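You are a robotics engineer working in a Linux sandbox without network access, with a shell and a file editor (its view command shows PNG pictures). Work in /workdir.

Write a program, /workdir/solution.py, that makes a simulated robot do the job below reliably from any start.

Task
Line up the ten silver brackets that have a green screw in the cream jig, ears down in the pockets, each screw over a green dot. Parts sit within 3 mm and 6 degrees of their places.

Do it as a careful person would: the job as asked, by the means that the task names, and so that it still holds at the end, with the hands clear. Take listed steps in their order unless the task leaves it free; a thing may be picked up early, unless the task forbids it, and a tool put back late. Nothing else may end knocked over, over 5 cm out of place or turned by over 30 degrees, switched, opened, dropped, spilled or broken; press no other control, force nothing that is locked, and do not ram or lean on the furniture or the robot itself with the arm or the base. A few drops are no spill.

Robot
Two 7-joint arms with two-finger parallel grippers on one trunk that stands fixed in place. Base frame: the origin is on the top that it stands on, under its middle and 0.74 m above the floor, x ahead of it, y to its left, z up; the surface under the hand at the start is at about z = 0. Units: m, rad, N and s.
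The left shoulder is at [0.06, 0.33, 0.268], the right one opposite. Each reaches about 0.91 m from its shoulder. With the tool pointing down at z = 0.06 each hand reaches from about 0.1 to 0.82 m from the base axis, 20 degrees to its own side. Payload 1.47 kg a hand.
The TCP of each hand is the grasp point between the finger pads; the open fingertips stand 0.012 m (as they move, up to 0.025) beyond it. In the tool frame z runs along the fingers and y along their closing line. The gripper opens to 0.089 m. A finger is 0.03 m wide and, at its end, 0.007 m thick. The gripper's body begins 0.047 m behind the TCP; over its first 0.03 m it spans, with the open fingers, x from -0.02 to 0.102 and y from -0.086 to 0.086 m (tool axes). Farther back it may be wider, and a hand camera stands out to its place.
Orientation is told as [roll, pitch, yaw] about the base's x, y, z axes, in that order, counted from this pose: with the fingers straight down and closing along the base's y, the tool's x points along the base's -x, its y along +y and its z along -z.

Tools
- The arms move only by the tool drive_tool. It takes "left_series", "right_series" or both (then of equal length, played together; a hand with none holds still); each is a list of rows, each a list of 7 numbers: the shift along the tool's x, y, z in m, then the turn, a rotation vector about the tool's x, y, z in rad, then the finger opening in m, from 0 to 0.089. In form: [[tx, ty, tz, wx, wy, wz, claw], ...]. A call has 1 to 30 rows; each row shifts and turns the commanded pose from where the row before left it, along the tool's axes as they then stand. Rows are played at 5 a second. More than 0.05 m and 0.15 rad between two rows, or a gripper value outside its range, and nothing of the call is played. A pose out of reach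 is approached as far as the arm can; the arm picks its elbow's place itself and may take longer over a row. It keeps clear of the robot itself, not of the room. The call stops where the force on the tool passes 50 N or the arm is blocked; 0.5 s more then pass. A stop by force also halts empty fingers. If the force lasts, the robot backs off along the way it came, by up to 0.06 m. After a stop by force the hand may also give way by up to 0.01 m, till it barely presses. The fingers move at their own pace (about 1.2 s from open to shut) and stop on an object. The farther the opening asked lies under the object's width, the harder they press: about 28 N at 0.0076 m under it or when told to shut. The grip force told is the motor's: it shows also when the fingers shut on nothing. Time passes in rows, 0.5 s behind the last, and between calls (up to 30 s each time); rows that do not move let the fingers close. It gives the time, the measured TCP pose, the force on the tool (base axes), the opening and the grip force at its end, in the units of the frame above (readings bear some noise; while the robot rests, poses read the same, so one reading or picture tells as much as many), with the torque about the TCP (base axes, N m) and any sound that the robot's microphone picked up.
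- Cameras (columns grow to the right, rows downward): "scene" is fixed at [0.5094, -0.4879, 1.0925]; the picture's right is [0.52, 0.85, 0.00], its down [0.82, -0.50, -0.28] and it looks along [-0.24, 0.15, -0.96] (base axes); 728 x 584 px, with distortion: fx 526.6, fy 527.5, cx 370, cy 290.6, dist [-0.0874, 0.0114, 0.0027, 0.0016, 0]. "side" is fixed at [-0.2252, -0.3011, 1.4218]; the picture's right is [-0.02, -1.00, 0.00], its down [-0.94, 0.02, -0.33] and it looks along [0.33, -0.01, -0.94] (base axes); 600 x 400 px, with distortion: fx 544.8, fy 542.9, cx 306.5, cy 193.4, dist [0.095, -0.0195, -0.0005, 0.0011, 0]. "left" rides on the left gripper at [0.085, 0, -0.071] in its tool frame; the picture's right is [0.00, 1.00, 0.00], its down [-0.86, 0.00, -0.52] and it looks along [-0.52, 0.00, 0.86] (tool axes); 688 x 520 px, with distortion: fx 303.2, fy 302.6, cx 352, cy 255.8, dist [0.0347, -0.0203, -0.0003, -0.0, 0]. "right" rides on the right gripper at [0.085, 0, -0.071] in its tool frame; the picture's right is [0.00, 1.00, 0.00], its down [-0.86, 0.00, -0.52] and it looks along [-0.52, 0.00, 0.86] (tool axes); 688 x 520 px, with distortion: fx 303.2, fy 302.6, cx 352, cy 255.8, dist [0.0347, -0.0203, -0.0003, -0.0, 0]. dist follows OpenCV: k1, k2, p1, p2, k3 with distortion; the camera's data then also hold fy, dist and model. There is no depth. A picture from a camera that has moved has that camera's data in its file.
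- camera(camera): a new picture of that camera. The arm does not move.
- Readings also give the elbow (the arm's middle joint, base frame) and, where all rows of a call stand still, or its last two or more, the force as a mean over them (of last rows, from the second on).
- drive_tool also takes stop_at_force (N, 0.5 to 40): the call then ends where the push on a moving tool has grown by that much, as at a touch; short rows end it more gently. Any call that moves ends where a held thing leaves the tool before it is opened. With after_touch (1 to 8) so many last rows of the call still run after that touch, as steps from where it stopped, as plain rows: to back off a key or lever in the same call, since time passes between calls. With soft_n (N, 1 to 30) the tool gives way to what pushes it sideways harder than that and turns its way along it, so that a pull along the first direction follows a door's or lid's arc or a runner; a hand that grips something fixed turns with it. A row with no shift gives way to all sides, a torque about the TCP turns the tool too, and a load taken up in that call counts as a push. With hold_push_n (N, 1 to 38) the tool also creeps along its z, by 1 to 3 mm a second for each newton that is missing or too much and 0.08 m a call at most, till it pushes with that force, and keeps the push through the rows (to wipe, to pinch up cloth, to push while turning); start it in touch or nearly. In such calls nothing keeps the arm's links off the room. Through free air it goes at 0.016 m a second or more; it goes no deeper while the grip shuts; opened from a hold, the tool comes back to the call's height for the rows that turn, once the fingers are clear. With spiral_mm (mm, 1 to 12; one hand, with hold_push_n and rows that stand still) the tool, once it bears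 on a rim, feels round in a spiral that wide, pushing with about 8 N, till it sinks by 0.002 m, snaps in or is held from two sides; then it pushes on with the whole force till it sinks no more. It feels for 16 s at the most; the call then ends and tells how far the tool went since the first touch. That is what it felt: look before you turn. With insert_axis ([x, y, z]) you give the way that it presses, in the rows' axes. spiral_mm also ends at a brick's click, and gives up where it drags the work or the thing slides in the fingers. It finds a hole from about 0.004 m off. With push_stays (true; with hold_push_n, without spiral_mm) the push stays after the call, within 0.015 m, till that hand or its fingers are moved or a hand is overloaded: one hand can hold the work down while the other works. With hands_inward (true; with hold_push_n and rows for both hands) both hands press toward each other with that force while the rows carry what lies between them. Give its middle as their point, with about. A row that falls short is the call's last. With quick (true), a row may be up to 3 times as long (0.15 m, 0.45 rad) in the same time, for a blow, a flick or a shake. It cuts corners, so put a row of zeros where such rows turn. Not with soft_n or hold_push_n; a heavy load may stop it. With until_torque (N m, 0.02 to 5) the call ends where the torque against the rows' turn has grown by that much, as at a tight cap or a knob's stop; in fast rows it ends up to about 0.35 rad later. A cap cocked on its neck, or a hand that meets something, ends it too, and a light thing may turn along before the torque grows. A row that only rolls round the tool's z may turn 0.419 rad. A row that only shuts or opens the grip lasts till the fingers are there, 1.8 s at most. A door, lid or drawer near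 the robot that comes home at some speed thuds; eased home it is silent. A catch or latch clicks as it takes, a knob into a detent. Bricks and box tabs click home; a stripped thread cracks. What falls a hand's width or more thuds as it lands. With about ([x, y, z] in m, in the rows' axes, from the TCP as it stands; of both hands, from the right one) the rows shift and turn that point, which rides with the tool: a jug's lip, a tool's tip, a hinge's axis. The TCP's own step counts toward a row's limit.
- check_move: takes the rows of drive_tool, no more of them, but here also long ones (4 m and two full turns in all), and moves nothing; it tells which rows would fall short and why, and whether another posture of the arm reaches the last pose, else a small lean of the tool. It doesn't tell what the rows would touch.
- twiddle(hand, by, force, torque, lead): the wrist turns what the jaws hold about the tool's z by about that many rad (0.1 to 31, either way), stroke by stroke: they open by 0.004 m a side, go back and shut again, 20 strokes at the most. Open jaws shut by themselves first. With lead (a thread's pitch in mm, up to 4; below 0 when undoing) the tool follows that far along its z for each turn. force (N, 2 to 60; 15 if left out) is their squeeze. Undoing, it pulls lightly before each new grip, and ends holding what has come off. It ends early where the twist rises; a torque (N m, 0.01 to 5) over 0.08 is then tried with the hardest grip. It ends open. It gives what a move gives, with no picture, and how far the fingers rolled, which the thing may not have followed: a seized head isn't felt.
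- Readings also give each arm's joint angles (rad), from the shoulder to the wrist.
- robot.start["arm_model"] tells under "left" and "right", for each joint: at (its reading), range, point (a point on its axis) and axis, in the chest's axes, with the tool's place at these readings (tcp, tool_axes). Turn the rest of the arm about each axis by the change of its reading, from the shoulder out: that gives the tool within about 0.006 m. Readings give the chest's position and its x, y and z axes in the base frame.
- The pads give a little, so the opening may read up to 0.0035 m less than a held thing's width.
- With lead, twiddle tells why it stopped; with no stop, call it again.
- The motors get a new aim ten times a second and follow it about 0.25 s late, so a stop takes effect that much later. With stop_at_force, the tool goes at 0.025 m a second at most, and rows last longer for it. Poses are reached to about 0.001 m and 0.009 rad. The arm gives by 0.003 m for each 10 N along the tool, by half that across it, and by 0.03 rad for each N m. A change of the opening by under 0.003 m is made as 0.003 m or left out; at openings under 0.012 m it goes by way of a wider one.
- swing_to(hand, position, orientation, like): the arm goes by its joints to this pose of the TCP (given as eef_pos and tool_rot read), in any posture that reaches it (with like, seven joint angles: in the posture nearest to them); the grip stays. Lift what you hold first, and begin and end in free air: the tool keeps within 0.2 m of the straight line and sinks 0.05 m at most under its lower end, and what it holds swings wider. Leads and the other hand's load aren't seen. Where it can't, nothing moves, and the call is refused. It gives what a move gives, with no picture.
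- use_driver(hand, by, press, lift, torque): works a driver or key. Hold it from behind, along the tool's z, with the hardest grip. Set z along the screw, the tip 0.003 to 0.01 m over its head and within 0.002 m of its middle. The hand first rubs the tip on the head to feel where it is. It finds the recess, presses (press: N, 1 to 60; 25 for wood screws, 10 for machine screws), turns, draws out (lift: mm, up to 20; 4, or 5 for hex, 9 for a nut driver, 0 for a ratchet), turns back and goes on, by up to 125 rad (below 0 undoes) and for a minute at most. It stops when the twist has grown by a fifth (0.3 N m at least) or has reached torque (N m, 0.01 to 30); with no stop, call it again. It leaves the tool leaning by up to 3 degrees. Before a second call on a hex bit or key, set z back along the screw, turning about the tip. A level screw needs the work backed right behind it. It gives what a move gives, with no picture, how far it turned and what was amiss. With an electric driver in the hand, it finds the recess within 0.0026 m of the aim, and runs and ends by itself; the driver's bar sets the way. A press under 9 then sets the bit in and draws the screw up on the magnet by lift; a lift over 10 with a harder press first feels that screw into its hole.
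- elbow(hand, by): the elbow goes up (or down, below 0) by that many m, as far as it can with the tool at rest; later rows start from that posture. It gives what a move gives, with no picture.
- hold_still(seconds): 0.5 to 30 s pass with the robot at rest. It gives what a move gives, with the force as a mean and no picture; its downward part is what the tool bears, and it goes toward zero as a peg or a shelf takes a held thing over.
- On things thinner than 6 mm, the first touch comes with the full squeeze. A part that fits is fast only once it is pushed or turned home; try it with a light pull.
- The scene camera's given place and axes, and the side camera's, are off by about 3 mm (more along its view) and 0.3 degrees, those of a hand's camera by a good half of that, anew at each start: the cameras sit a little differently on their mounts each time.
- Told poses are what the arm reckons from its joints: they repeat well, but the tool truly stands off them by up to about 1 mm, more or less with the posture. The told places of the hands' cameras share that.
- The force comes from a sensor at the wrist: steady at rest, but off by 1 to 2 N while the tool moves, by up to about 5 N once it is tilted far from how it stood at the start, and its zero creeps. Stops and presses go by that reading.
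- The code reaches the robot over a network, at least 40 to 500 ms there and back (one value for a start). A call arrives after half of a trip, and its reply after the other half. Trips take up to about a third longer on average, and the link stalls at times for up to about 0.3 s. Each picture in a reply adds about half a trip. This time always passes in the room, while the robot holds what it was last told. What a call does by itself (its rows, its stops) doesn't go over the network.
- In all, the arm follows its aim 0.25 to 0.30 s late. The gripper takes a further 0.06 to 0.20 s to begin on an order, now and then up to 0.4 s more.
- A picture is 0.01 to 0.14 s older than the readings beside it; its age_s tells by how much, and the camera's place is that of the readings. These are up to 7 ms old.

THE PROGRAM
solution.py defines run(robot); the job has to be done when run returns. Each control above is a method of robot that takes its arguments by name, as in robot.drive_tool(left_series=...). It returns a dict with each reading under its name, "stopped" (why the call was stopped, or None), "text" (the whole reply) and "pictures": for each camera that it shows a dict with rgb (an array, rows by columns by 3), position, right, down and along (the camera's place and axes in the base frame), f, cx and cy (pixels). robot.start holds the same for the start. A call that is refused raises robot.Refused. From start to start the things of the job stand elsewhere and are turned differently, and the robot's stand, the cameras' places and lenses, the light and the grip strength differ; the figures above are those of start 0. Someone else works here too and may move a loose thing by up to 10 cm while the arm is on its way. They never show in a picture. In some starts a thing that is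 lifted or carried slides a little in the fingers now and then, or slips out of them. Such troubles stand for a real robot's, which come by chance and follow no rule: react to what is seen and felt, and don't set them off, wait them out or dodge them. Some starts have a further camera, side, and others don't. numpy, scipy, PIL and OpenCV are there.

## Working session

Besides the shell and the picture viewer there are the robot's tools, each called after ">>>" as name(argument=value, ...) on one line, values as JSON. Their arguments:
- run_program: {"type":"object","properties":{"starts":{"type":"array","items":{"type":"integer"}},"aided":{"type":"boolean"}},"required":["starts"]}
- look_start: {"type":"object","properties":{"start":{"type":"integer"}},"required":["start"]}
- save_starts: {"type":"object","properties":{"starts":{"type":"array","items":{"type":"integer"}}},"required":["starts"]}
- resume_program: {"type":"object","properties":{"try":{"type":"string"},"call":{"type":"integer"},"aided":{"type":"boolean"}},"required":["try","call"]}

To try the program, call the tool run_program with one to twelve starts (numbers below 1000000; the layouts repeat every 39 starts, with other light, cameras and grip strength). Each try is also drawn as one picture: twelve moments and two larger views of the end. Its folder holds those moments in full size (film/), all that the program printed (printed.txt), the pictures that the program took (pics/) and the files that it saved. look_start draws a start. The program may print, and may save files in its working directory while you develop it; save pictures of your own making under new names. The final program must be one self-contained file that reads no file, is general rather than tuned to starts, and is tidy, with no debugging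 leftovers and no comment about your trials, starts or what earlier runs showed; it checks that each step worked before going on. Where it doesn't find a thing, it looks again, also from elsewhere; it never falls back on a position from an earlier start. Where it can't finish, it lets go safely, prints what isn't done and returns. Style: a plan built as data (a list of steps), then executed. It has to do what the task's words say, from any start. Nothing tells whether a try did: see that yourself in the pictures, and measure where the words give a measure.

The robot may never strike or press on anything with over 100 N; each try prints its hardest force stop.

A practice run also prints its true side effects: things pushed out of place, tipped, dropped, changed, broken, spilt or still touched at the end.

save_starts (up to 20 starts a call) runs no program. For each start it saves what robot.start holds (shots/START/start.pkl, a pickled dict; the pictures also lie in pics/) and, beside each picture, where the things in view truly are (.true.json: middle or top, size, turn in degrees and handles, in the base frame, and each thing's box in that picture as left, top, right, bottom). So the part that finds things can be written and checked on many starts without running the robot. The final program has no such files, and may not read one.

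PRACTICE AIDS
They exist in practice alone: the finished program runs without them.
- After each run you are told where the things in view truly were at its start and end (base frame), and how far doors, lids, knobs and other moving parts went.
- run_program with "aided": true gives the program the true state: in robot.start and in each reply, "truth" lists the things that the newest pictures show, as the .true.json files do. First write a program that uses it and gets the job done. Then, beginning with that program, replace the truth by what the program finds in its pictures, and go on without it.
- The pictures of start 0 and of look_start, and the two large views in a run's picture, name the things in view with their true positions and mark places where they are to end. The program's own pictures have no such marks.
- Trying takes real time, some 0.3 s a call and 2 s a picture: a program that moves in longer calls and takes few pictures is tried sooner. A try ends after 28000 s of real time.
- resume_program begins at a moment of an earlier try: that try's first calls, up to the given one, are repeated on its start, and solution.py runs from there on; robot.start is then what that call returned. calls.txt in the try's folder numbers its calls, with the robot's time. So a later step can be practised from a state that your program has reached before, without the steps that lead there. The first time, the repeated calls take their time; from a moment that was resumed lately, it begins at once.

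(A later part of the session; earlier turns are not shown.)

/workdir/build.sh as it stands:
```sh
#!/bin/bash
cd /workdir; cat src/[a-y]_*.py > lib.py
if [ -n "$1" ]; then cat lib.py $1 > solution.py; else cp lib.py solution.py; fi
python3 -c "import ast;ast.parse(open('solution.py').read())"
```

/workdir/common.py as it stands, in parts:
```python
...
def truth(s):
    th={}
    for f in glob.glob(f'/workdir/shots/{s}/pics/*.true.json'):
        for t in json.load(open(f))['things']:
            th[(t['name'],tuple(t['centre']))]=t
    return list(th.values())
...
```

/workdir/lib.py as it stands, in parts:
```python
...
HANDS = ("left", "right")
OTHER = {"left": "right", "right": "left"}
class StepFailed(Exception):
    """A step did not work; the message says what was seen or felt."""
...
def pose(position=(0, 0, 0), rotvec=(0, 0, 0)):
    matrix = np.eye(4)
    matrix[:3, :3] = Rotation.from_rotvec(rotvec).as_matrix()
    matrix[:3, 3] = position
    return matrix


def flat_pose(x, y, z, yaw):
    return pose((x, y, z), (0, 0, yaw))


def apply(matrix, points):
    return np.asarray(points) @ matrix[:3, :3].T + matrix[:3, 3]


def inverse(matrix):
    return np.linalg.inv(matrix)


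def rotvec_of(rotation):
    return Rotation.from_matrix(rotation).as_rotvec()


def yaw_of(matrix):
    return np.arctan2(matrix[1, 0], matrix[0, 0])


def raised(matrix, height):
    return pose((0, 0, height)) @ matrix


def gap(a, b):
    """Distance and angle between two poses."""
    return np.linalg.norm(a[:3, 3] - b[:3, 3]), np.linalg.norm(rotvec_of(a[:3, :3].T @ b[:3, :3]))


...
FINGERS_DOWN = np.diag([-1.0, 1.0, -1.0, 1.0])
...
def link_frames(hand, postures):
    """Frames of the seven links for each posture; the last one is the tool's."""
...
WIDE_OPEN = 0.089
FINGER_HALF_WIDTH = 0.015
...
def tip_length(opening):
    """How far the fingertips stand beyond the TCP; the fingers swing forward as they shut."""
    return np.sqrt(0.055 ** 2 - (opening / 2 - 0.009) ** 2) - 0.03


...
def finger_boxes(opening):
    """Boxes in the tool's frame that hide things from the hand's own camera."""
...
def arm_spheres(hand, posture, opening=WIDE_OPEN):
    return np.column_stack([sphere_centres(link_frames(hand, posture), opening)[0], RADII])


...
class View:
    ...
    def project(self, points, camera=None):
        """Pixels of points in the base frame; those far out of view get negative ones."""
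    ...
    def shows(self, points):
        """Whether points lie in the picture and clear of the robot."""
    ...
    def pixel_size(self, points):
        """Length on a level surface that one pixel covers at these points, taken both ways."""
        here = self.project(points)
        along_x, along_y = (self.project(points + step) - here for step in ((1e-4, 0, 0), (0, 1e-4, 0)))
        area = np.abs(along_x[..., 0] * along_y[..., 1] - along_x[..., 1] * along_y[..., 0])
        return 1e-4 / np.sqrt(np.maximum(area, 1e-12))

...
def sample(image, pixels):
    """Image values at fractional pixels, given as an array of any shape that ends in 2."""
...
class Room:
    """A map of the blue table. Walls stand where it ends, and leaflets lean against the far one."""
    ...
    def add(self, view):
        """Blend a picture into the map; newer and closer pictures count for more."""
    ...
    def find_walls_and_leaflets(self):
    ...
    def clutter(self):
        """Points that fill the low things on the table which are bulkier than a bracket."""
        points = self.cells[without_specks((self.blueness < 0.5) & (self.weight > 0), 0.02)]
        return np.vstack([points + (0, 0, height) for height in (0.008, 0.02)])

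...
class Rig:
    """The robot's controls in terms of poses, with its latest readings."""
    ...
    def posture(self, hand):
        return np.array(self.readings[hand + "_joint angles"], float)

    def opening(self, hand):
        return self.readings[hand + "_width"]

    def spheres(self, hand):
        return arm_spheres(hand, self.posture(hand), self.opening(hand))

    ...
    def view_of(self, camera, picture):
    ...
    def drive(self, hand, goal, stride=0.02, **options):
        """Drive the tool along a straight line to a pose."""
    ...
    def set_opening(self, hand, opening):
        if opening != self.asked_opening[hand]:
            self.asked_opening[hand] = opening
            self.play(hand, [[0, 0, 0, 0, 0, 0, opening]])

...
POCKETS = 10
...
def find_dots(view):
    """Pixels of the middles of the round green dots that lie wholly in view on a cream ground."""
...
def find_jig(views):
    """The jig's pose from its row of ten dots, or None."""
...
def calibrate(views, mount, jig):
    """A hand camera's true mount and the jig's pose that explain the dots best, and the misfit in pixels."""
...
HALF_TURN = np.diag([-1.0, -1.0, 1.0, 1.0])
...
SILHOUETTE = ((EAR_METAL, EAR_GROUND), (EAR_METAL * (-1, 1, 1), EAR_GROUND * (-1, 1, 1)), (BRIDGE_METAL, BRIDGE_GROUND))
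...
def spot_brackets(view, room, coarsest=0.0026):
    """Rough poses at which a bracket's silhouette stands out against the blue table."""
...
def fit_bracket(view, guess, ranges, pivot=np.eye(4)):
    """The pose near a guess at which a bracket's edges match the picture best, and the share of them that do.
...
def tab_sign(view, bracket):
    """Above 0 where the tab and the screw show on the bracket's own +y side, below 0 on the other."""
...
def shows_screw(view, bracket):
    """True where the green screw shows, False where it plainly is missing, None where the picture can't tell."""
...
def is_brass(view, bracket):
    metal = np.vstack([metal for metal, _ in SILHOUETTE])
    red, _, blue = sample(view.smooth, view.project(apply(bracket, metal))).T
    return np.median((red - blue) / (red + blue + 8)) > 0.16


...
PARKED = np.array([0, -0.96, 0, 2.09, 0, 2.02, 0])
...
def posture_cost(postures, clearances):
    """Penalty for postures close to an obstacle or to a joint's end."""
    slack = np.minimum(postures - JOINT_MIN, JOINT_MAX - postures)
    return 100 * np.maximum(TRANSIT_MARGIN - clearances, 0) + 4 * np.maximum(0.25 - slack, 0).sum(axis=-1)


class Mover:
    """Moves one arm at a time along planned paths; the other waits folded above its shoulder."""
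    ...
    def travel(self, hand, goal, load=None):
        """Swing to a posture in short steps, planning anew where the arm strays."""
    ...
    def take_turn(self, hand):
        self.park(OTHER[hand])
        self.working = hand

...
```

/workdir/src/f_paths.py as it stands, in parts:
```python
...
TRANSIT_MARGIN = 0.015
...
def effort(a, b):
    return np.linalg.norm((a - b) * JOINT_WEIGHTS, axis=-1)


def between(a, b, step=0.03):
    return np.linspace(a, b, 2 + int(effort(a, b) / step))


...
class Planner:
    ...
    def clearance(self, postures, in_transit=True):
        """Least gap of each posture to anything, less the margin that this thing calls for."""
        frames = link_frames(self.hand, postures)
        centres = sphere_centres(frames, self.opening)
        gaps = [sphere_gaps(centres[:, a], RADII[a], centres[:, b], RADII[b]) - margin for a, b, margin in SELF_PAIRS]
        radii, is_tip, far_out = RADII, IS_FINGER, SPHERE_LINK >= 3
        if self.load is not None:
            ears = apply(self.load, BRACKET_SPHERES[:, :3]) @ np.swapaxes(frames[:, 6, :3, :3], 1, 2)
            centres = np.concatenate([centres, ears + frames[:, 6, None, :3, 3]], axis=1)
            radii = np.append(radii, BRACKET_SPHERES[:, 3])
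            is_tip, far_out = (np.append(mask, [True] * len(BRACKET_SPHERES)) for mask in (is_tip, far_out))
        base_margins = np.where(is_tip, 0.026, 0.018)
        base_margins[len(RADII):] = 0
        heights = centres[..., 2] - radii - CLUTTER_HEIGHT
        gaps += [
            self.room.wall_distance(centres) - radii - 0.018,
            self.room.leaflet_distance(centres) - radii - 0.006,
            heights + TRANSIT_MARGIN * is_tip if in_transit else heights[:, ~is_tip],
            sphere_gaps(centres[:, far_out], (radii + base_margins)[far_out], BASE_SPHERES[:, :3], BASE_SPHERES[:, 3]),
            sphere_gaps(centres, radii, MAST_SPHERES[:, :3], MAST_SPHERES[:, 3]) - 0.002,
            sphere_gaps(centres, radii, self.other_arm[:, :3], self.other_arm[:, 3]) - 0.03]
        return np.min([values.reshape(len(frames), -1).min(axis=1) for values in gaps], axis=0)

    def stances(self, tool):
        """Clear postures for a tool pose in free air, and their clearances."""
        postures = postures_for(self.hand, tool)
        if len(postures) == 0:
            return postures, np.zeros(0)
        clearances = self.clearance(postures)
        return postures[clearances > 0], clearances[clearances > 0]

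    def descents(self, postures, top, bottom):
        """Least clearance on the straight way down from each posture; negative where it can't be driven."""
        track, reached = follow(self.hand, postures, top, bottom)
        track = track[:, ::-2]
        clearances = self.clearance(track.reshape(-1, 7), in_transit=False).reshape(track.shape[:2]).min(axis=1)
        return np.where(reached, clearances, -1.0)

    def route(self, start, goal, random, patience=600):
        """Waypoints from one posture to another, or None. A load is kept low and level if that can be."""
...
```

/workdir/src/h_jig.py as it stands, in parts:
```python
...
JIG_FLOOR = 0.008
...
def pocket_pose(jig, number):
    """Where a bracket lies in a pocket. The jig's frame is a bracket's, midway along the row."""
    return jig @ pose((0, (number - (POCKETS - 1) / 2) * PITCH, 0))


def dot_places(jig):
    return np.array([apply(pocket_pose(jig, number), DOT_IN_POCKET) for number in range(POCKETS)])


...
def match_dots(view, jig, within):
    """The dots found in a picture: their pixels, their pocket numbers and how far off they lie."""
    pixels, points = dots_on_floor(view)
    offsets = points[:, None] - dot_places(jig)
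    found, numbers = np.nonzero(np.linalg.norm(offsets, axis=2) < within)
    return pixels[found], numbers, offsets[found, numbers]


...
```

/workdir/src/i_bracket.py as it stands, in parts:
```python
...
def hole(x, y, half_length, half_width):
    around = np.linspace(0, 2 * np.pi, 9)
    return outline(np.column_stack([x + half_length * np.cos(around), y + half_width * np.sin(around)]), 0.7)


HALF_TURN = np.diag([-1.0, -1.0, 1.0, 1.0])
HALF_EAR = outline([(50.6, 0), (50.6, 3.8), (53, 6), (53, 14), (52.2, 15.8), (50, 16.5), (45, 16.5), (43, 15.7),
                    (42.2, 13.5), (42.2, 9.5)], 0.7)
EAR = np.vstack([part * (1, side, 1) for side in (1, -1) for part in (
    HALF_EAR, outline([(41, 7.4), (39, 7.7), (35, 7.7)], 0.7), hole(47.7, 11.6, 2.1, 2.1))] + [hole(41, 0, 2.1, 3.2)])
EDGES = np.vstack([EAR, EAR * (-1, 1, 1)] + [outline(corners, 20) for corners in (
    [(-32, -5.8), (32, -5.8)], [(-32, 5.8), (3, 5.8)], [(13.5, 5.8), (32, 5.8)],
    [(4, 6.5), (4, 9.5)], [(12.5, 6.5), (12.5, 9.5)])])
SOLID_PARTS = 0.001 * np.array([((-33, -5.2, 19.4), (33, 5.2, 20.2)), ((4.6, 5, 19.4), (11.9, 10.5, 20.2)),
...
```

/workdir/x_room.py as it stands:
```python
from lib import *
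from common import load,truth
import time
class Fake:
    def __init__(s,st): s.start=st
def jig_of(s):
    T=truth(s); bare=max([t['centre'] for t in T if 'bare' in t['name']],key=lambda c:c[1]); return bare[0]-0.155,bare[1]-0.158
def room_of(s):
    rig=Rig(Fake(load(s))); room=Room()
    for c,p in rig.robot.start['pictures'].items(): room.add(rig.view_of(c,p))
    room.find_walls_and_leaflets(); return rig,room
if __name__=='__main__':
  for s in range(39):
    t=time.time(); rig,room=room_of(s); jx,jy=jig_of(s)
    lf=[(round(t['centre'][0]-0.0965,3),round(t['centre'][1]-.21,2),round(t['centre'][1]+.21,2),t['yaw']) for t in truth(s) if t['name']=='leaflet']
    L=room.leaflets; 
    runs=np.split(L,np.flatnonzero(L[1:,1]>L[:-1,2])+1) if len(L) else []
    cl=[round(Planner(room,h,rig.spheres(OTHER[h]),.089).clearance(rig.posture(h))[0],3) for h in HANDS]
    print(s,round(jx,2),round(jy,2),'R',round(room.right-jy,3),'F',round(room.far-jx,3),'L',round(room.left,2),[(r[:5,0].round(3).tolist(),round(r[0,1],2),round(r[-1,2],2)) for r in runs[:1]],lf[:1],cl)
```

View /workdir/v/a.png

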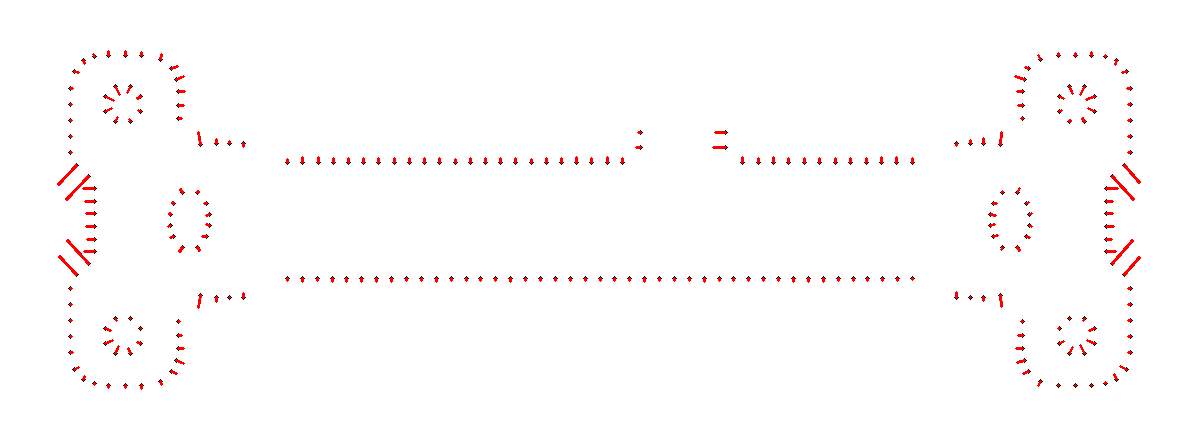

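```bash
cd /workdir && python3 - <<'EOF'
s=open('src/i_bracket.py').read()
s=s.replace("[(50.6, 0), (50.6, 3.8), (53, 6), (53, 14), (52.2, 15.8), (50, 16.5), (45, 16.5), (43, 15.7),\n                    (42.2, 13.5), (42.2, 9.5)]",
 "[(50.8, 0), (50.8, 3.1), (53, 5.2), (53, 14), (52.2, 15.8), (50, 16.5), (45, 16.5), (43, 15.7),\n                    (42.3, 13.5), (42.3, 9.5)]")
s=s.replace("hole(47.7, 11.6, 2.1, 2.1)","hole(47.65, 11.55, 2, 2)").replace("[(41, 7.4), (39, 7.7), (35, 7.7)]","[(40, 7.8), (35, 7.7)]").replace("[(12.5, 6.5), (12.5, 9.5)]","[(12.2, 6.5), (12.2, 9.5)]")
open('src/i_bracket.py','w').write(s)
s=open('src/f_paths.py').read()
s=s.replace("heights + TRANSIT_MARGIN * is_tip if in_transit","heights + 0.008 * is_tip if in_transit")
open('src/f_paths.py','w').write(s)
s=open('src/h_jig.py').read()
s+='''def refit_jig(view, jig, number):
    """The jig as one picture shows it around a pocket; an arm's own reckoning varies along the row."""
    pixels, numbers, _ = match_dots(view, jig, 0.006)
    near = np.abs(numbers - number) <= 3
    pocket = pocket_pose(jig, number)
    spread = np.array([0.0015, 0.0015, 0.0015, 0.003])

    def varied(change):
        return pocket @ flat_pose(*change) @ inverse(pocket) @ jig

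    def misfit(change):
        off = view.project(dot_places(varied(change))[numbers[near]]) - pixels[near]
        return np.append(off.ravel() / 0.4, change / spread)

    return varied(least_squares(misfit, np.zeros(4), x_scale=spread, loss="soft_l1").x)


'''
open('src/h_jig.py','w').write(s)
EOF
cat > src/n_grips.py <<'EOF'
# -------------------------------------------------------------------- grips

HOVER = 0.045  # height of a bracket's ears while it is carried


@dataclass(eq=False)
class Grip:
    """A way to hold a bracket: the tool's pose in its frame and the openings that go with it."""
    tool: np.ndarray
    width: float
    opening: float
    cost: float


def make_grip(middle, yaw, lean, width, opening, cost):
    """The fingertips reach down to a point, and the hand leans about its closing line."""
    tips = raised(flat_pose(*middle, yaw), FINGER_HALF_WIDTH * abs(np.sin(lean)))
    tool = tips @ FINGERS_DOWN @ pose(rotvec=(0, lean, 0)) @ pose((0, 0, -tip_length(width)))
    return Grip(tool, width, opening, cost + 4 * lean ** 2 + 0.8 * abs(lean))


LEANS = np.radians([0, -15, 15, -30, 30, -45])
GRIPS = sorted(
    [make_grip((0, 0, 0.0045), yaw, lean, 0.066, 0.08, 0)  # by the legs
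     for yaw in (np.pi / 2, -np.pi / 2) for lean in LEANS]
    + [make_grip((x, 0, 0.009), yaw, lean, 0.0116, 0.024, 1.5)  # across the bridge, beside the tab
       for x in (-0.018, 0.029) for yaw in (0, np.pi) for lean in LEANS[:-1]],
    key=lambda grip: grip.cost)


def hover_pose(bracket, grip):
    return raised(bracket @ grip.tool, max(HOVER - bracket[2, 3], 0.03))


def fingers_crowd(tool, opening, points):
    """Whether the open fingers would meet one of the points on their way down to a pose."""
    points = points[np.linalg.norm(points[:, :2] - tool[:2, 3], axis=1) < 0.12]
    local = np.vstack([apply(inverse(raised(tool, height)), points) for height in (0, 0.007, 0.014)])[:, None]
    boxes = finger_boxes(opening)
    return ((local > boxes[:, 0] - 0.001) & (local < boxes[:, 1] + 0.001)).all(axis=2).any()


@dataclass
class Transfer:
    """One carry: who takes the bracket how, from which posture, and where to."""
    cost: float
    hand: str
    grip: Grip
    over_source: np.ndarray
    over_target: np.ndarray
    target: np.ndarray
    pocket: int = None


class Chooser:
    """Finds the hand, grip and postures for a carry."""

    def __init__(self, mover, obstacles):
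        self.mover, self.obstacles = mover, obstacles
        self.known = {}

    def approaches(self, hand, grip, bracket):
        """Postures over a bracket's place from which the hand can go straight down, and their costs."""
        key = (hand, grip, bracket.tobytes())
        if key not in self.known:
            planner = self.mover.planner(hand, grip.opening)
            top, bottom = hover_pose(bracket, grip), bracket @ grip.tool
            postures, clearances = planner.stances(top)
            if len(postures):
                stride = 1 + len(postures) // 60
                postures = postures[::stride]
                clearances = np.minimum(clearances[::stride], planner.descents(postures, top, bottom))
            usable = clearances > 0
            self.known[key] = postures[usable], posture_cost(postures[usable], clearances[usable])
        return self.known[key]

    def transfers(self, hand, source, target, pocket=None):
        """Ways for one hand to carry a bracket from one pose to another, the cheapest first."""
        found = []
        for grip in GRIPS:
            if any(transfer.cost < grip.cost + 1 for transfer in found):
                break
            starts, start_costs = self.approaches(hand, grip, source)
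            ends, end_costs = self.approaches(hand, grip, target) if len(starts) else ([], [])
            if len(ends) == 0:
                continue
            start_costs = start_costs + 0.2 * effort(starts, self.mover.rig.posture(hand))
            costs = start_costs[:, None] + 0.6 * effort(starts[:, None], ends) + end_costs
            start, end = np.unravel_index(costs.argmin(), costs.shape)
            crowding = 4 * fingers_crowd(source @ grip.tool, grip.opening, self.obstacles)
            found.append(Transfer(costs.min() + grip.cost + crowding, hand, grip, starts[start], ends[end], target, pocket))
        return sorted(found, key=lambda transfer: transfer.cost)


EOF
./build.sh; cat > x_choose.py <<'EOF'
from x_room import *
import sys,collections
cnt=collections.Counter()
for s in map(int,sys.argv[1:]):
    rig,room=room_of(s); jx,jy=jig_of(s); jig=flat_pose(jx,jy-0.007,JIG_FLOOR,0); mv=Mover(rig,room)
    # truth-like leaflet for planning tests
    lf=[t for t in truth(s) if t['name']=='leaflet' and abs(t['centre'][1]-jy)<0.3]
    if lf: c=lf[0]['centre']; room.leaflets=np.array([[c[0]-0.1,c[1]-0.215,c[1]+0.215],[c[0]-0.1,jy+0.56,jy+1.0]])
    B=[flat_pose(*t['centre'][:2],0,np.radians(t['yaw'])) for t in truth(s) if t['name']=='zinc bracket']
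    bare=[flat_pose(*t['centre'][:2],0,np.radians(t['yaw'])) for t in truth(s) if 'bare' in t['name']]
    B.sort(key=lambda b:(b[1,3]<0,np.linalg.norm(b[:2,3]-jig[:2,3]))); free=list(range(10)); Q={h:PARKED for h in HANDS}; rig.posture=lambda h:Q[h]
    t0=time.time(); line=[]
    while B:
        b=B.pop(0); obs=np.vstack([apply(o,EDGES[:,0]) for o in B+bare]+[room.clutter()]); ch=Chooser(mv,obs); best=None
        for h in (HANDS if b[1,3]>0 else HANDS[::-1]):
            for n in (free[::-1] if h=='left' else free):
                tr=ch.transfers(h,b,pocket_pose(jig,n),n)
                if tr: best=tr[0]; break
            if best: break
        if not best: line.append(f'NONE{b[:2,3].round(2)}'); continue
        h=best.hand; free.remove(best.pocket); g=best.grip
        if mv.working!=h: Q[h]=PARKED
        mv.working=h
        r1=mv.planner(h,g.opening).route(Q[h],best.over_source,mv.random)
        pl=mv.planner(h,g.width,inverse(g.tool)); r2=pl.route(best.over_source,best.over_target,mv.random); Q[h]=best.over_target
        zmax=max((link_frames(h,between(a,c))[:,6]@pl.load)[:,2,3].max() for a,c in zip(r2,r2[1:])) if r2 else -1
        lean=int(round(np.degrees(np.arcsin(g.tool[2,0]))))
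        line.append(f"{h[0]}{best.pocket}{'A' if g.width>.05 else 'B'}{lean or ''}:{best.cost:.1f}"+(f'[{len(r1) if r1 else "X"}]' if not r1 or len(r1)>3 else '')+(f'(z{zmax:.2f})' if not 0<zmax<0.065 else ''))
    print(s,round(jx,2),round(jy,2),' '.join(line),round(time.time()-t0),flush=True)
EOF
export OMP_NUM_THREADS=1 OPENBLAS_NUM_THREADS=1; (python3 x_choose.py $(seq 0 19) > /tmp/a.txt 2>&1 &) ; python3 x_choose.py $(seq 20 38) > /tmp/b.txt 2>&1; sleep 20; cat /tmp/a.txt /tmp/b.txt
```

```text
0 0.3 -0.3 l9A:0.9 l8A:5.2 l7A:4.8 r0A:4.9 r1A:0.5 r2A:5.1 r3A:1.1 r4B:2.3 r5A:1.1 r6B:2.7 8
1 0.3 0.0 l9A:0.9 l8A:5.6 l7A:5.4 l6A:0.8 l5A:1.0 l4A:1.0 r0A:0.8 r1A15:2.3[4] r2A:0.9 r3A:0.7 4
2 0.3 -0.1 l9A:0.7 l8A:1.3 l7A:0.9 l6A:0.8 r0A:1.4 r1A:1.0 r2A30:3.6 r3A:0.8 r4A:0.8 r5A:1.2 1
3 0.3 -0.1 l9A:0.6 l8A15:2.6[4](z0.21) l7A-15:1.5[4] l6A:0.8 r0A:1.5 r1A:0.8 r2B:2.3 r3A:1.3 r4A:0.9 r5A:1.3(z0.41) 4
4 0.3 -0.1 l9A-15:5.4 l8A:0.9 l7A:0.8 r0A:1.4 r1A:5.1 r2A:5.6 r3A:0.7 r4A-15:2.4 r5A:1.0 r6B:2.4(z0.15) 5
5 0.3 -0.1 l9A:4.8 l8A:0.8 l7A:5.5[5] l6B30:4.7(z0.11) l5A:1.0 r0A:1.4 r1A15:1.6 r2A:0.9 r3A-15:1.4 r4B:2.7 7
6 0.25 -0.35 r0B-15:2.9 r1A:1.0 r2A15:2.8 r3B:3.1 r4B30:3.8 r5B:3.1 r6A30:4.1 r7A:1.8(z0.35) r8A:1.9 r9A-15:2.0(z0.21) 6
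7 0.2 -0.3 l9A-15:2.0 l8A:0.6 r0A:1.3 r1A:4.7 r2A15:1.2 r3B-15:4.1[4] r4B:3.4 r5B:3.2[4] r6A:2.2(z0.50) r7A:1.8 7
8 0.3 -0.1 l9B30:3.9 l8A:0.9 l7A-15:1.5 l6B:2.4 r0A:1.4 r1B15:3.4 r2A:0.7 r3A:1.0 r4A:1.0 r5A15:1.7 4
9 0.25 -0.05 l9A:0.9 l8A:0.7 l7B30:4.4 l6A-30:4.2 l5B:3.3 r0A:1.5[4] r1A-15:7.1 r2A:0.9 r3B15:4.1 r4A:1.0 6
10 0.25 -0.05 l9A-15:1.4 l8B30:6.5[10](z-1.00) l7A:0.7 l6A:1.1 r0A:1.6 r1A:0.7 r2A:5.0 r3B:2.2 r4A:1.0 r5A-15:2.7 6
11 0.3 0.0 l9A:0.9 l8A:4.9 l7A:0.7 l6A:0.7 l5A:0.8 r0B:2.7 r1A:0.6 r2B:2.6 r3A:1.3 r4A:1.0 4
12 0.3 0.0 l9A:0.9 l8A:1.3 l7A:0.8 l6A:1.7 l5A:1.0 r0A:1.0 r1A:0.6 r2A:1.3 r3A:1.0 r4A:1.7 1
13 0.3 -0.1 l9A-15:1.5 l8A:0.5 l7A:1.1 r0A:1.4 r1A:0.8 r2A-15:2.0 r3A:0.6 r4A-15:1.4 r5A:1.0 r6A:1.9(z0.12) 2
14 0.3 0.0 l9A:1.0 l8A:1.0 l7A-15:2.0 l6A:4.6 l5A:1.0 r0A:0.8 r1A:0.9 r2A:0.8 r3A15:2.2 r4A:1.4 3
15 0.3 -0.05 l9A:0.9 l8A:1.5 l7A:0.8 l6A:0.6 l5A:0.7 r0A:1.1 r1A:0.7 r2A:0.9 r3A-15:1.3 r4B:2.5 1
16 0.3 -0.4 l9A:0.8 r0B:2.4 r1A-15:1.8 r2A:5.0 r3A:1.1 r4A:5.0 r5A:1.2 r6A:1.4 r7A:1.3 r8A:1.4 6
17 0.3 -0.4 r0A:0.8 r1A:0.7 r2A:1.3 r3A:0.6 r4A:4.8 r5A:4.9 r6B:2.9 r7A:5.3 r8B:2.9 r9A:1.5 9
18 0.25 -0.05 l9A:1.4 l8A15:1.3 l7A:1.2 l6A:0.8 l5A:0.9 r0A:1.3[4] r1A:0.8 r2A:0.8 r3A:1.4 r4A-15:2.3(z0.22) 2
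19 0.3 0.0 l9A:1.0 l8A:5.1 l7A:0.8 l6A-15:5.7 l5B:2.4 r0B:2.4 r1A:0.9 r2A:0.5 r3A-15:1.7 r4A:0.9 4
20 0.3 -0.05 l9A15:1.2 l8A:0.5 l7B-15:3.0 l6A:1.0 r0A:1.1 r1A-15:1.2 r2A:1.4 r3A-15:2.0[5] r4A:1.1 r5A:1.2 2
21 0.3 0.0 l9A:0.9 l8A:1.1 l7A:1.4[4] l6A:0.8 r0A:0.7 r1A:0.7 r2B15:3.1 r3A:0.6 r4A:1.0 r5B:2.6 3
22 0.3 -0.1 l9A:0.7 l8B15:3.3 l7A:1.3 r0A:5.4 r1A:1.1 r2A:1.1 r3A:0.8 r4A15:1.5 r5A:1.3 r6B:2.7 4
23 0.3 0.0 l9B-15:3.0 l8A:0.9 l7A:1.4 l6A:1.1 l5A:0.9 r0A:0.7 r1A:1.0 r2A-15:6.3(z0.09) r3A:1.3 r4A15:1.4 2
24 0.3 -0.3 l9B30:4.3 r0A:0.8 r1B-15:3.1 r2A:0.8 r3B-15:3.6 r4A:1.2 r5A:4.8 r6A:1.1 r7A:5.5 r8B:2.9 7
25 0.3 0.0 l9A:1.0 l8A:4.4 l7A:0.7 l6B:2.3 r0B-15:3.4 r1A:0.8 r2A:1.1 r3A:0.9 r4A:1.5 r5A:1.1 4
26 0.3 0.0 l9A-15:5.3 l8A:0.9 l7A-15:5.8 l6A:0.5 l5A:0.7 r0A:0.9 r1A:4.8 r2B-15:3.4(z0.21) r3B:2.8 r4A15:1.5 7
27 0.25 -0.1 l9A-15:1.1 l8A-15:1.9 l7A:0.7 l6A:5.0 l5A:0.8 r0B:3.1 r1B:2.9 r2A:0.6 r3A-15:1.4 r4A-15:1.8 4
28 0.3 -0.3 l9A:1.0 r0A-15:2.6 r1A:0.9 r2A:0.5 r3A:1.1 r4A:1.1 r5A-15:5.4 r6A:1.2 r7A:0.9 r8A:1.2 2
29 0.3 0.0 l9A:4.7 l8A:0.7 l7A-15:6.0 l6A:0.8 r0A:1.0 r1A:4.9 r2A:0.4 r3B:3.2[4] r4A:0.8 r5A:5.3[4] 7
30 0.25 -0.15 l9A:0.7 l8B:2.6 l7A:1.0 l6A:1.2 l5A:1.0 r0A:1.2 r1B-15:6.1[4](z0.14) r3B-15:4.0 r2A:1.0 r4A:1.7[5] 4
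31 0.25 -0.15 l9A:1.1 l8B15:2.9 l7B:2.2 l6B-15:4.2(z0.15) r0A:1.4 r1A:5.2 r2A:0.7 r3A:0.8 r4A:1.1 r5A:1.1 5
32 0.3 0.0 l9A:1.1 l8B:2.7 l7B30:4.3(z0.10) l6A:1.0 l5B:2.3 r0A:0.8 r1A:1.0 r2A:0.9 r3B-15:3.3[6] r4B:2.5 4
33 0.3 -0.1 l9A-15:2.1 l8B:2.0 l7A:0.5 r0A:1.6 r1A15:1.5 r2A-15:1.9(z0.12) r3A:1.4 r4B:2.5 r5A:1.9 r6B:2.8(z0.24) 4
34 0.3 -0.2 l9A:0.7 l8A:0.6 l7A:1.6 l6A:0.7 r0A:1.1 r1A:1.1 r2B-15:3.4 r3A:0.8 r4B:2.8 r5A:1.4[4] 3
35 0.25 -0.05 l9B:2.7 l8B30:4.6(z0.09) l7B-15:3.1 l6A:5.0 l5A:1.1 r0A:1.6 r1A:0.7 r2B:6.6 r3A:0.8 r4A-15:1.3 7
36 0.2 -0.2 l9B:2.4 l8A:1.3 l7B:2.4 l6A:2.2(z0.10) r0A15:2.4 r1B-15:3.8 r2B15:2.8 r3A15:2.6 r4B:3.0 r5A:1.0 6
37 0.3 -0.2 l9B:2.4 l8A:0.4 l7A:5.6 l6A:0.8 r0A:5.3 r1A:0.9 r2A-15:1.8 r3A:0.7 r4A:1.0 r5A:1.5 5
38 0.3 0.0 l9A:0.9 l8A:5.1 l7B:2.5 l6A:0.8 l5A:0.8 r0A:1.0 r1A:0.5 r2A:1.0 r3A:0.9 r4A:1.4 3
```

```bash
cd /workdir && cat > src/p_job.py <<'EOF'
# ------------------------------------------------------------------ the job

SURVEY_HEIGHT, CLOSE_HEIGHT = 0.34, 0.07
TOUCH_FORCE = 6


@dataclass(eq=False)
class Loose:
    """A bracket that is not yet in a pocket."""
    pose: np.ndarray
    grain: float  # pixel size of the picture that its pose comes from
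    has_screw: bool = None
    failures: int = 0

    def lies_at(self, other):
        return np.linalg.norm(self.pose[:2, 3] - other[:2, 3]) < 0.012 and abs(self.pose[:3, 0] @ other[:3, 0]) > 0.98


def is_gone(view, bracket):
    """Whether a picture plainly shows bare table where a part of this bracket should be."""
    parts = [apply(bracket, metal) for metal, _ in SILHOUETTE]
    return view.pixel_size(bracket[:3, 3]) < 0.0018 and any(
        view.shows(part).all() and sample(view.not_blue, view.project(part)).mean() < 0.2 for part in parts)


class Job:
    """What is known of the table, and the steps that act on it."""

    def __init__(self, robot):
        self.rig = Rig(robot)
        self.room = Room()
        self.mover = Mover(self.rig, self.room)
        self.survey_views = []
        self.jig = {}  # its pose as each arm reckons it
        self.loose = []
        self.filled = set()

    # ---- seeing

    def observe(self, view):
        """Bring the map and the list of loose brackets up to date with a picture."""
        self.room.add(view)
        seen = []
        for guess in spot_brackets(view, self.room):
            found, support = fit_bracket(view, guess, (0.003, 0.003, 0.002, 0, 0, 0.06))
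            if support < 0.55 or is_brass(view, found):
                continue
            if tab_sign(view, found) < 0:
                found = found @ HALF_TURN
            grain = view.pixel_size(found[:3, 3])
            bracket = next((known for known in self.loose if known.lies_at(found)), None)
            if bracket is None:
                bracket = Loose(found, grain)
                self.loose.append(bracket)
            if grain < 1.3 * bracket.grain:
                bracket.pose, bracket.grain = found, grain
            screw = shows_screw(view, found)
            if screw is not None and (grain < 0.001 or bracket.has_screw is None):
                bracket.has_screw = screw
            seen.append(bracket)
        self.loose = [bracket for bracket in self.loose if bracket in seen or not is_gone(view, bracket.pose)]

    def look_at(self, *where, **how):
        view = self.mover.look_at(*where, **how)
        if view is not None:
            self.observe(view)
        return view

    def map_room(self):
        for camera, picture in self.rig.robot.start["pictures"].items():
            self.room.add(self.rig.view_of(camera, picture))
        self.room.find_walls_and_leaflets()

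    def survey(self):
        """Sweep the hand cameras over the table; a repeated sweep looks from other places."""
        shift = self.mover.random.uniform(-0.1, 0.1) if self.survey_views else 0
        for y in np.arange(0.5 + shift, self.room.right + 0.1, -0.22):
            view = self.look_at((self.room.far - 0.44, y), SURVEY_HEIGHT, (np.pi / 2, -np.pi / 2),
                                ["left" if y > 0 else "right"])
            if view is not None:
                self.survey_views.append(view)
        self.room.find_walls_and_leaflets()

    def locate_jig(self):
        self.survey()
        jig = find_jig(self.survey_views) if self.survey_views else None
        if jig is None:
            raise StepFailed("the row of green dots was not found")
        self.jig = dict.fromkeys(HANDS, jig)

    def pockets_from(self, hand):
        """The pockets in their order from this hand's end of the jig."""
        leftward = sorted(range(POCKETS), key=lambda number: pocket_pose(self.jig[hand], number)[1, 3])
        return leftward if hand == "right" else leftward[::-1]

    def calibrate_camera(self, hand):
        """Look at the dots from four sides and work out how the camera truly sits on the hand."""
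        target = dot_places(self.jig[hand])[self.pockets_from(hand)[2]]
        views = [self.mover.look_at(target, height, heading + np.array([0, -0.4, 0.4]), [hand])
                 for heading, height in zip(np.arange(4) * np.pi / 2, (CLOSE_HEIGHT, 0.11) * 2)]
        views = [view for view in views if view is not None and len(find_dots(view)) >= 3]
        if len(views) < 3:
            raise StepFailed(f"the {hand} camera saw the dots from too few sides")
        mount, jig, misfit = calibrate(views, self.rig.told_mount[hand], self.jig[hand])
        if np.median(np.abs(misfit)) > 1.5:
            raise StepFailed(f"the dots do not fit the {hand} camera's pictures")
        self.rig.mount[hand], self.jig[hand] = mount, jig
        for view in views:
            view.camera = view.tool @ mount
            self.observe(view)

    def check_screw(self, bracket):
        """Look at a bracket from the side of its tab, or else from one of its ends."""
        side = yaw_of(bracket.pose) + np.pi / 2
        for headings in (side + np.array([0, -0.5, 0.5]), side + np.array([-1.4, -1, 1, 1.4])):
            for height in (CLOSE_HEIGHT, 0.16):
                self.look_at(bracket.pose[:3, 3], height, headings)
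                if bracket.has_screw is not None or bracket not in self.loose:
                    return
        bracket.failures += 1

    def next_bracket(self):
        """A loose bracket with a green screw, if possible one for the arm that is at work."""
        def order(bracket):
            return (bracket.failures, self.nearer_hand(bracket) != self.mover.working,
                    np.linalg.norm(bracket.pose[:2, 3] - self.jig["right"][:2, 3]))

        for _ in range(POCKETS):
            sure = [bracket for bracket in self.loose if bracket.has_screw]
            unsure = [bracket for bracket in self.loose if bracket.has_screw is None and not bracket.failures]
            if len(sure) < POCKETS - len(self.filled) and unsure:
                self.check_screw(min(unsure, key=order))
            elif sure:
                return min(sure, key=order)
            else:
                self.survey()
        raise StepFailed("no further bracket with a green screw was found")

    @staticmethod
    def nearer_hand(bracket):
        return "left" if bracket.pose[1, 3] > 0 else "right"

    # ---- carrying

    def choose_transfer(self, bracket):
        others = [apply(other.pose, EDGES[:, 0]) for other in self.loose if other is not bracket]
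        clutter = self.room.clutter()
        own = (np.abs(apply(inverse(bracket.pose), clutter)[:, :2]) < (0.06, 0.022)).all(axis=1)
        chooser = Chooser(self.mover, np.vstack(others + [clutter[~own]]))
        for hand in (self.nearer_hand(bracket), OTHER[self.nearer_hand(bracket)]):
            for number in (number for number in self.pockets_from(hand) if number not in self.filled):
                transfers = chooser.transfers(hand, bracket.pose, pocket_pose(self.jig[hand], number), number)
                for transfer in transfers[bracket.failures % max(len(transfers), 1):]:
                    planner = self.mover.planner(hand, transfer.grip.width, inverse(transfer.grip.tool))
                    if planner.route(transfer.over_source, transfer.over_target, self.mover.random, patience=200):
                        return transfer
        raise StepFailed("no hand can carry the bracket to a free pocket")

    def lower(self, hand, goal, slow_from):
        """Go down to a pose, feeling for the last part of the way; returns how far above it the hand ended."""
        planner = self.mover.planner(hand, self.rig.opening(hand))
        if planner.descents(self.rig.posture(hand), self.rig.tool(hand), goal)[0] < -0.008:
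            raise StepFailed(f"the {hand} arm has no room to go down")
        if not self.rig.drive(hand, raised(goal, slow_from)):
            self.rig.drive(hand, goal, stride=0.004, stop_at_force=TOUCH_FORCE)
        return self.rig.tool(hand)[2, 3] - goal[2, 3]

    def holds(self, hand, grip):
        return -0.005 < self.rig.opening(hand) - grip.width < 0.003

    def pick(self, bracket, transfer):
        hand, grip = transfer.hand, transfer.grip
        self.mover.take_turn(hand)
        self.rig.set_opening(hand, grip.opening)
        self.mover.travel(hand, transfer.over_source)
        planned = bracket.pose
        view = self.rig.look(hand)
        self.observe(view)
        found, support = fit_bracket(view, bracket.pose, (0.004, 0.004, 0.004, 0, 0, 0.04))
        shift, turn = gap(planned, found)
        print("DBG hover", round(support, 2), found[:3, 3].round(4), round(np.degrees(yaw_of(found)), 1), round(shift, 4), round(turn, 2), bracket.has_screw)
        if bracket not in self.loose or not bracket.has_screw or support < 0.55 or shift > 0.015 or turn > 0.3:
            raise StepFailed("the bracket does not lie as it was seen before")
        short = self.lower(hand, found @ grip.tool, 0.024)
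        if short > 0.002:
            raise StepFailed("the fingers touched something on their way down")
        self.rig.set_opening(hand, grip.width - 0.009)
        print("DBG grip", round(short, 4), self.rig.opening(hand), self.rig.readings[hand + "_grasp_force"], self.rig.readings[hand + "_ft_force"])
        if not self.holds(hand, grip):
            raise StepFailed(f"the fingers shut to {self.rig.opening(hand):.3f} m")
        self.loose.remove(bracket)
        self.rig.drive(hand, hover_pose(found, grip))
        if not self.holds(hand, grip):
            raise StepFailed("the bracket left the fingers as it was lifted")

    def place(self, transfer):
        hand, grip, number = transfer.hand, transfer.grip, transfer.pocket
        self.mover.travel(hand, transfer.over_target, inverse(grip.tool))
        if not self.holds(hand, grip):
            raise StepFailed("the bracket left the fingers on the way")
        view = self.rig.look(hand)
        pads = grip.tool @ pose((0, 0, 0.012))
        held, support = fit_bracket(view, view.tool @ inverse(grip.tool), (0.008, 0.0005, 0.008, 0, 0.3, 0), pads)
        load = inverse(view.tool) @ held
        old = pocket_pose(self.jig[hand], number)
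        self.jig[hand] = refit_jig(view, self.jig[hand], number)
        seat = pocket_pose(self.jig[hand], number)
        slide = inverse(pads) @ grip.tool @ load @ pads
        print("DBG held", round(support, 2), (slide[:3, 3] * 1000).round(1), np.degrees(rotvec_of(slide[:3, :3])).round(1), "jig", ((seat - old)[:3, 3] * 1000).round(1), match_dots(view, self.jig[hand], 0.006)[1])
        short = self.lower(hand, raised(seat @ inverse(load), 0.0005), 0.014)
        print("DBG down", round(short, 4), self.rig.readings["stopped"], self.rig.readings[hand + "_ft_force"], self.rig.opening(hand))
        self.rig.set_opening(hand, grip.width + 0.008)
        self.rig.drive(hand, hover_pose(seat, grip))
        view = self.rig.look(hand)
        found, support = fit_bracket(view, seat, (0.003, 0.003, 0.002, 0.01, 0.01, 0.02))
        off = inverse(seat) @ found
        print("DBG seat", round(support, 2), (off[:3, 3] * 1000).round(1), np.degrees(rotvec_of(off[:3, :3])).round(1))
        self.filled.add(number)

    def seat_bracket(self):
        bracket = self.next_bracket()
        try:
            transfer = self.choose_transfer(bracket)
            print("DBG", self.rig.readings["time"], transfer.hand, transfer.pocket, transfer.grip.width, np.degrees(np.arcsin(transfer.grip.tool[2, 0])).round(), round(transfer.cost, 1), bracket.pose[:2, 3].round(3))
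            self.pick(bracket, transfer)
            self.place(transfer)
        except StepFailed:
            bracket.failures += 1
            raise

    def let_go(self):
        """Open the working hand and take it up, clear of the things on the table."""
        hand = self.mover.working
        if hand:
            self.rig.set_opening(hand, min(self.rig.opening(hand) + 0.012, WIDE_OPEN))
            tool = self.rig.tool(hand)
            if tool[2, 3] < CLOSE_HEIGHT - 0.005:
                self.rig.drive(hand, raised(tool, CLOSE_HEIGHT - tool[2, 3]))


EOF
cat > src/x_plan.py <<'EOF'
# ----------------------------------------------------------------- the plan

@dataclass
class Step:
    name: str
    action: callable
    arguments: tuple = ()
    tries: int = 3


def make_plan(job):
    return [
        Step("map the table, its walls and the leaflets", job.map_room, tries=1),
        Step("survey the table and find the jig", job.locate_jig),
        *[Step(f"calibrate the {hand} camera", job.calibrate_camera, (hand,)) for hand in HANDS],
        *[Step(f"seat bracket {count + 1} of {POCKETS}", job.seat_bracket, tries=6) for count in range(POCKETS)],
        *[Step(f"take the {hand} hand clear", job.mover.park, (hand,)) for hand in HANDS],
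    ]


def carry_out(job, step):
    for _ in range(step.tries):
        try:
            step.action(*step.arguments)
            return True
        except StepFailed as failure:
            print(f"{step.name}: {failure}")
            job.let_go()
    return False


def run(robot):
    job = Job(robot)
    plan = make_plan(job)
    for index, step in enumerate(plan):
        if not carry_out(job, step):
            print("Not done:", "; ".join(left.name for left in plan[index:]))
            return
    print("All ten brackets lie in their pockets.")
EOF
cat > x_dbg.py <<'EOF'


# ---- dev instrumentation
import pickle as _pk
_run = run
def run(robot):
    views = []
    look, swing = Rig.look, Rig.swing
    def my_look(self, camera):
        v = look(self, camera); d = {k: getattr(v, k) for k in ('camera','matrix','distortion','hand','tool','opening')}
        d['time'] = self.readings['time']; d['posture'] = {h: self.posture(h) for h in HANDS}; views.append(d); print('DBG pic', len(views) - 1, d['time'])
        _pk.dump((views, self.told_mount, self.mount), open('views.pkl', 'wb')); return v
    def my_swing(self, h, q):
        q0 = self.posture(h); ok = swing(self, h, q); e = np.abs(self.spheres(h) - arm_spheres(h, q, self.opening(h))).max()
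        if not ok or e > 0.02: print('DBG swing', h, ok, q0.round(2), q.round(2), self.posture(h).round(2), round(e, 3), self.readings['stopped'])
        return ok
    Rig.look, Rig.swing = my_look, my_swing
    _run(robot)
    print('.' * 1500)
EOF
./build.sh x_dbg.py
```

```text
(no output)
```

>>> run_program(starts=[0,14], aided=true)

```text
start 0: the program ran to its end; ended at 370 s after 241 calls; force stops 0; side effects: none; picture: runs/009_start0/film.png
truly, at the start (base frame, m): zinc bracket middle [0.157, -0.19, 0.01], turned 157.0 degrees; zinc bracket middle [0.183, 0.061, 0.01], turned -104.0 degrees; zinc bracket middle [0.407, 0.082, 0.01], turned -46.0 degrees; zinc bracket middle [0.291, 0.014, 0.01], turned -67.0 degrees; zinc bracket middle [0.44, -0.217, 0.01], turned -11.0 degrees; zinc bracket middle [0.439, -0.374, 0.01], turned 17.0 degrees; zinc bracket middle [0.364, -0.638, 0.01], turned 10.0 degrees; zinc bracket middle [0.327, -0.752, 0.01], turned 68.0 degrees; zinc bracket middle [0.114, -0.689, 0.01], turned 30.0 degrees; zinc bracket middle [0.136, -0.51, 0.01], turned 157.0 degrees; bare zinc bracket middle [0.455, -0.142, 0.01], turned 3.0 degrees; socket face middle [0.305, 0.143, 0.009], turned 5.0 degrees; wall plate middle [0.43, 0.258, 0.021], turned -90.0 degrees; leaflet middle [0.624, -0.396, 0.133], turned -90.0 degrees; tinned contact middle [0.28, 0.233, 0.015], turned 0.0 degrees
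truly, at the end (base frame, m): zinc bracket middle [0.3, -0.407, 0.018], turned 0.0 degrees; zinc bracket middle [0.299, -0.167, 0.018], turned 0.0 degrees; zinc bracket middle [0.3, -0.206, 0.018], turned 0.0 degrees; zinc bracket middle [0.3, -0.126, 0.018], turned 0.0 degrees; zinc bracket middle [0.3, -0.447, 0.018], turned 0.0 degrees; zinc bracket middle [0.3, -0.487, 0.018], turned 0.0 degrees; zinc bracket middle [0.3, -0.328, 0.018], turned 0.0 degrees; zinc bracket middle [0.301, -0.248, 0.018], turned 0.0 degrees; zinc bracket middle [0.301, -0.288, 0.018], turned 0.0 degrees; zinc bracket middle [0.3, -0.367, 0.018], turned 0.0 degrees; brass contact middle [0.28, 0.323, 0.015], turned 0.0 degrees; brass contact middle [0.28, 0.293, 0.015], turned 0.0 degrees; tinned contact middle [0.28, 0.263, 0.015], turned 0.0 degrees
1, 0.6] 0.0672
DBG pic 37 310.1
DBG seat 0.78 [0.7 0.1 1.3] [1.4 0.5 0.6]
DBG 310.1 left 8 0.066 0.0 1.0 [0.183 0.061]
DBG pic 38 315.7
DBG hover 0.8 [0.1832 0.0608 0.0011] -104.3 0.0004 0.0 True
DBG grip -0.0004 0.0672 27.8 [0.1, -0.1, 0.3]
DBG pic 39 328.4
DBG held 0.75 [-0.2  0.4 -0.3] [-0.  -3.2  0. ] jig [ 0.2  0.2 -0.1] [8]
DBG down 0.0015 stopped in row 4 (left hand): the force on the tool changed by as much as was asked; the commanded pose now lies on the row's line, as far along as the tool got [-0.4, 0.0, 0.6] 0.0672
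DBG pic 40 334.7
DBG seat 0.65 [-0.5 -0.3  1.2] [-1.2 -0.8  0.6]
DBG 334.7 left 7 0.066 0.0 0.9 [0.406 0.082]
DBG pic 41 344.6
DBG hover 0.8 [0.4066 0.0821 0.0013] -45.7 0.0003 0.0 True
DBG grip -0.0003 0.0672 27.8 [0.0, 0.2, 0.7]
DBG pic 42 355.9
DBG held 0.72 [-0.4  0.7  1.5] [ 0. -1. -0.] jig [-0.2 -0.1  0.4] [7 9]
DBG down 0.0009 None [0.1, -0.2, 0.2] 0.0672
DBG pic 43 362.1
DBG seat 0.87 [0.2 0.1 0.8] [ 1.  -0.2  0.1]
All ten brackets lie in their pockets.
............................................................................................................................................................................................................................................................................................................................................................................................................................................................................................................................................................................................................................................................................................................................................................................................................................................................................................................................................................................................................................................................................................................................................................................................................................................................................................................................................................................................................................................................................................................................................................

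start 14: the program ran to its end; ended at 408 s after 257 calls; force stops 0; side effects: none; picture: runs/009_start14/film.png
truly, at the start (base frame, m): zinc bracket middle [0.192, 0.314, 0.01], turned 67.0 degrees; zinc bracket middle [0.332, 0.342, 0.01], turned 64.0 degrees; zinc bracket middle [0.568, 0.316, 0.01], turned -169.0 degrees; zinc bracket middle [0.431, 0.255, 0.01], turned -128.0 degrees; zinc bracket middle [0.465, 0.041, 0.01], turned -125.0 degrees; zinc bracket middle [0.446, -0.09, 0.01], turned -17.0 degrees; zinc bracket middle [0.33, -0.311, 0.01], turned 66.0 degrees; zinc bracket middle [0.212, -0.31, 0.01], turned -144.0 degrees; zinc bracket middle [0.143, -0.097, 0.01], turned 122.0 degrees; zinc bracket middle [0.402, -0.449, 0.01], turned 146.0 degrees; bare zinc bracket middle [0.455, -0.257, 0.01], turned 171.0 degrees; leaflet middle [0.626, -0.027, 0.133], turned -91.0 degrees; bare zinc bracket middle [0.455, 0.158, 0.01], turned 3.0 degrees; socket face middle [0.305, 0.443, 0.009], turned 5.0 degrees; wall plate middle [0.43, 0.558, 0.021], turned -90.0 degrees; tinned contact middle [0.28, 0.533, 0.015], turned 0.0 degrees
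truly, at the end (base frame, m): zinc bracket middle [0.299, 0.094, 0.018], turned 0.0 degrees; zinc bracket middle [0.299, 0.054, 0.018], turned 0.0 degrees; zinc bracket middle [0.3, 0.014, 0.018], turned 0.0 degrees; zinc bracket middle [0.301, 0.132, 0.018], turned 0.0 degrees; zinc bracket middle [0.301, 0.172, 0.018], turned 0.0 degrees; zinc bracket middle [0.299, -0.187, 0.018], turned -1.0 degrees; zinc bracket middle [0.3, -0.107, 0.018], turned 0.0 degrees; zinc bracket middle [0.299, -0.068, 0.018], turned 0.0 degrees; zinc bracket middle [0.3, -0.146, 0.018], turned 0.0 degrees; zinc bracket middle [0.299, -0.026, 0.018], turned 0.0 degrees
e-04] 63.5 0.0021 0.0 True
DBG grip -0.0002 0.0672 27.9 [0.4, 0.0, 0.6]
DBG pic 40 358.4
DBG held 0.78 [ 0.9 -0.6 -0.4] [ 0.  -3.9 -0. ] jig [-0.  -0.8 -0.6] [5 6 8 9]
DBG down 0.0022 stopped in row 4 (left hand): the force on the tool changed by as much as was asked; the commanded pose now lies on the row's line, as far along as the tool got [0.4, 0.4, 0.2] 0.0672
DBG pic 41 365.8
DBG seat 0.86 [-1.   0.2  1.6] [ 0.2 -0.1 -0.3]
DBG 365.8 left 5 0.066 0.0 1.0 [0.568 0.312]
DBG pic 42 374.8
DBG hover 0.99 [ 0.5674  0.3131 -0.0024] -169.0 0.0019 0.0 True
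DBG grip 0.0001 0.0672 25.0 [0.2, 0.0, 0.5]
DBG pic 43 391.5
DBG held 0.8 [ 1.  -1.   0.3] [-0.  -4.9  0. ] jig [ 0.3 -0.9 -2.3] [5 7]
DBG down 0.0029 stopped in row 4 (left hand): the force on the tool changed by as much as was asked; the commanded pose now lies on the row's line, as far along as the tool got [0.3, -0.1, 0.1] 0.0672
DBG pic 44 399.1
DBG seat 0.84 [-0.1 -0.7  2.1] [ 1.   0.  -0.2]
All ten brackets lie in their pockets.
............................................................................................................................................................................................................................................................................................................................................................................................................................................................................................................................................................................................................................................................................................................................................................................................................................................................................................................................................................................................................................................................................................................................................................................................................................................................................................................................................................................................................................................................................................................................................................
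```

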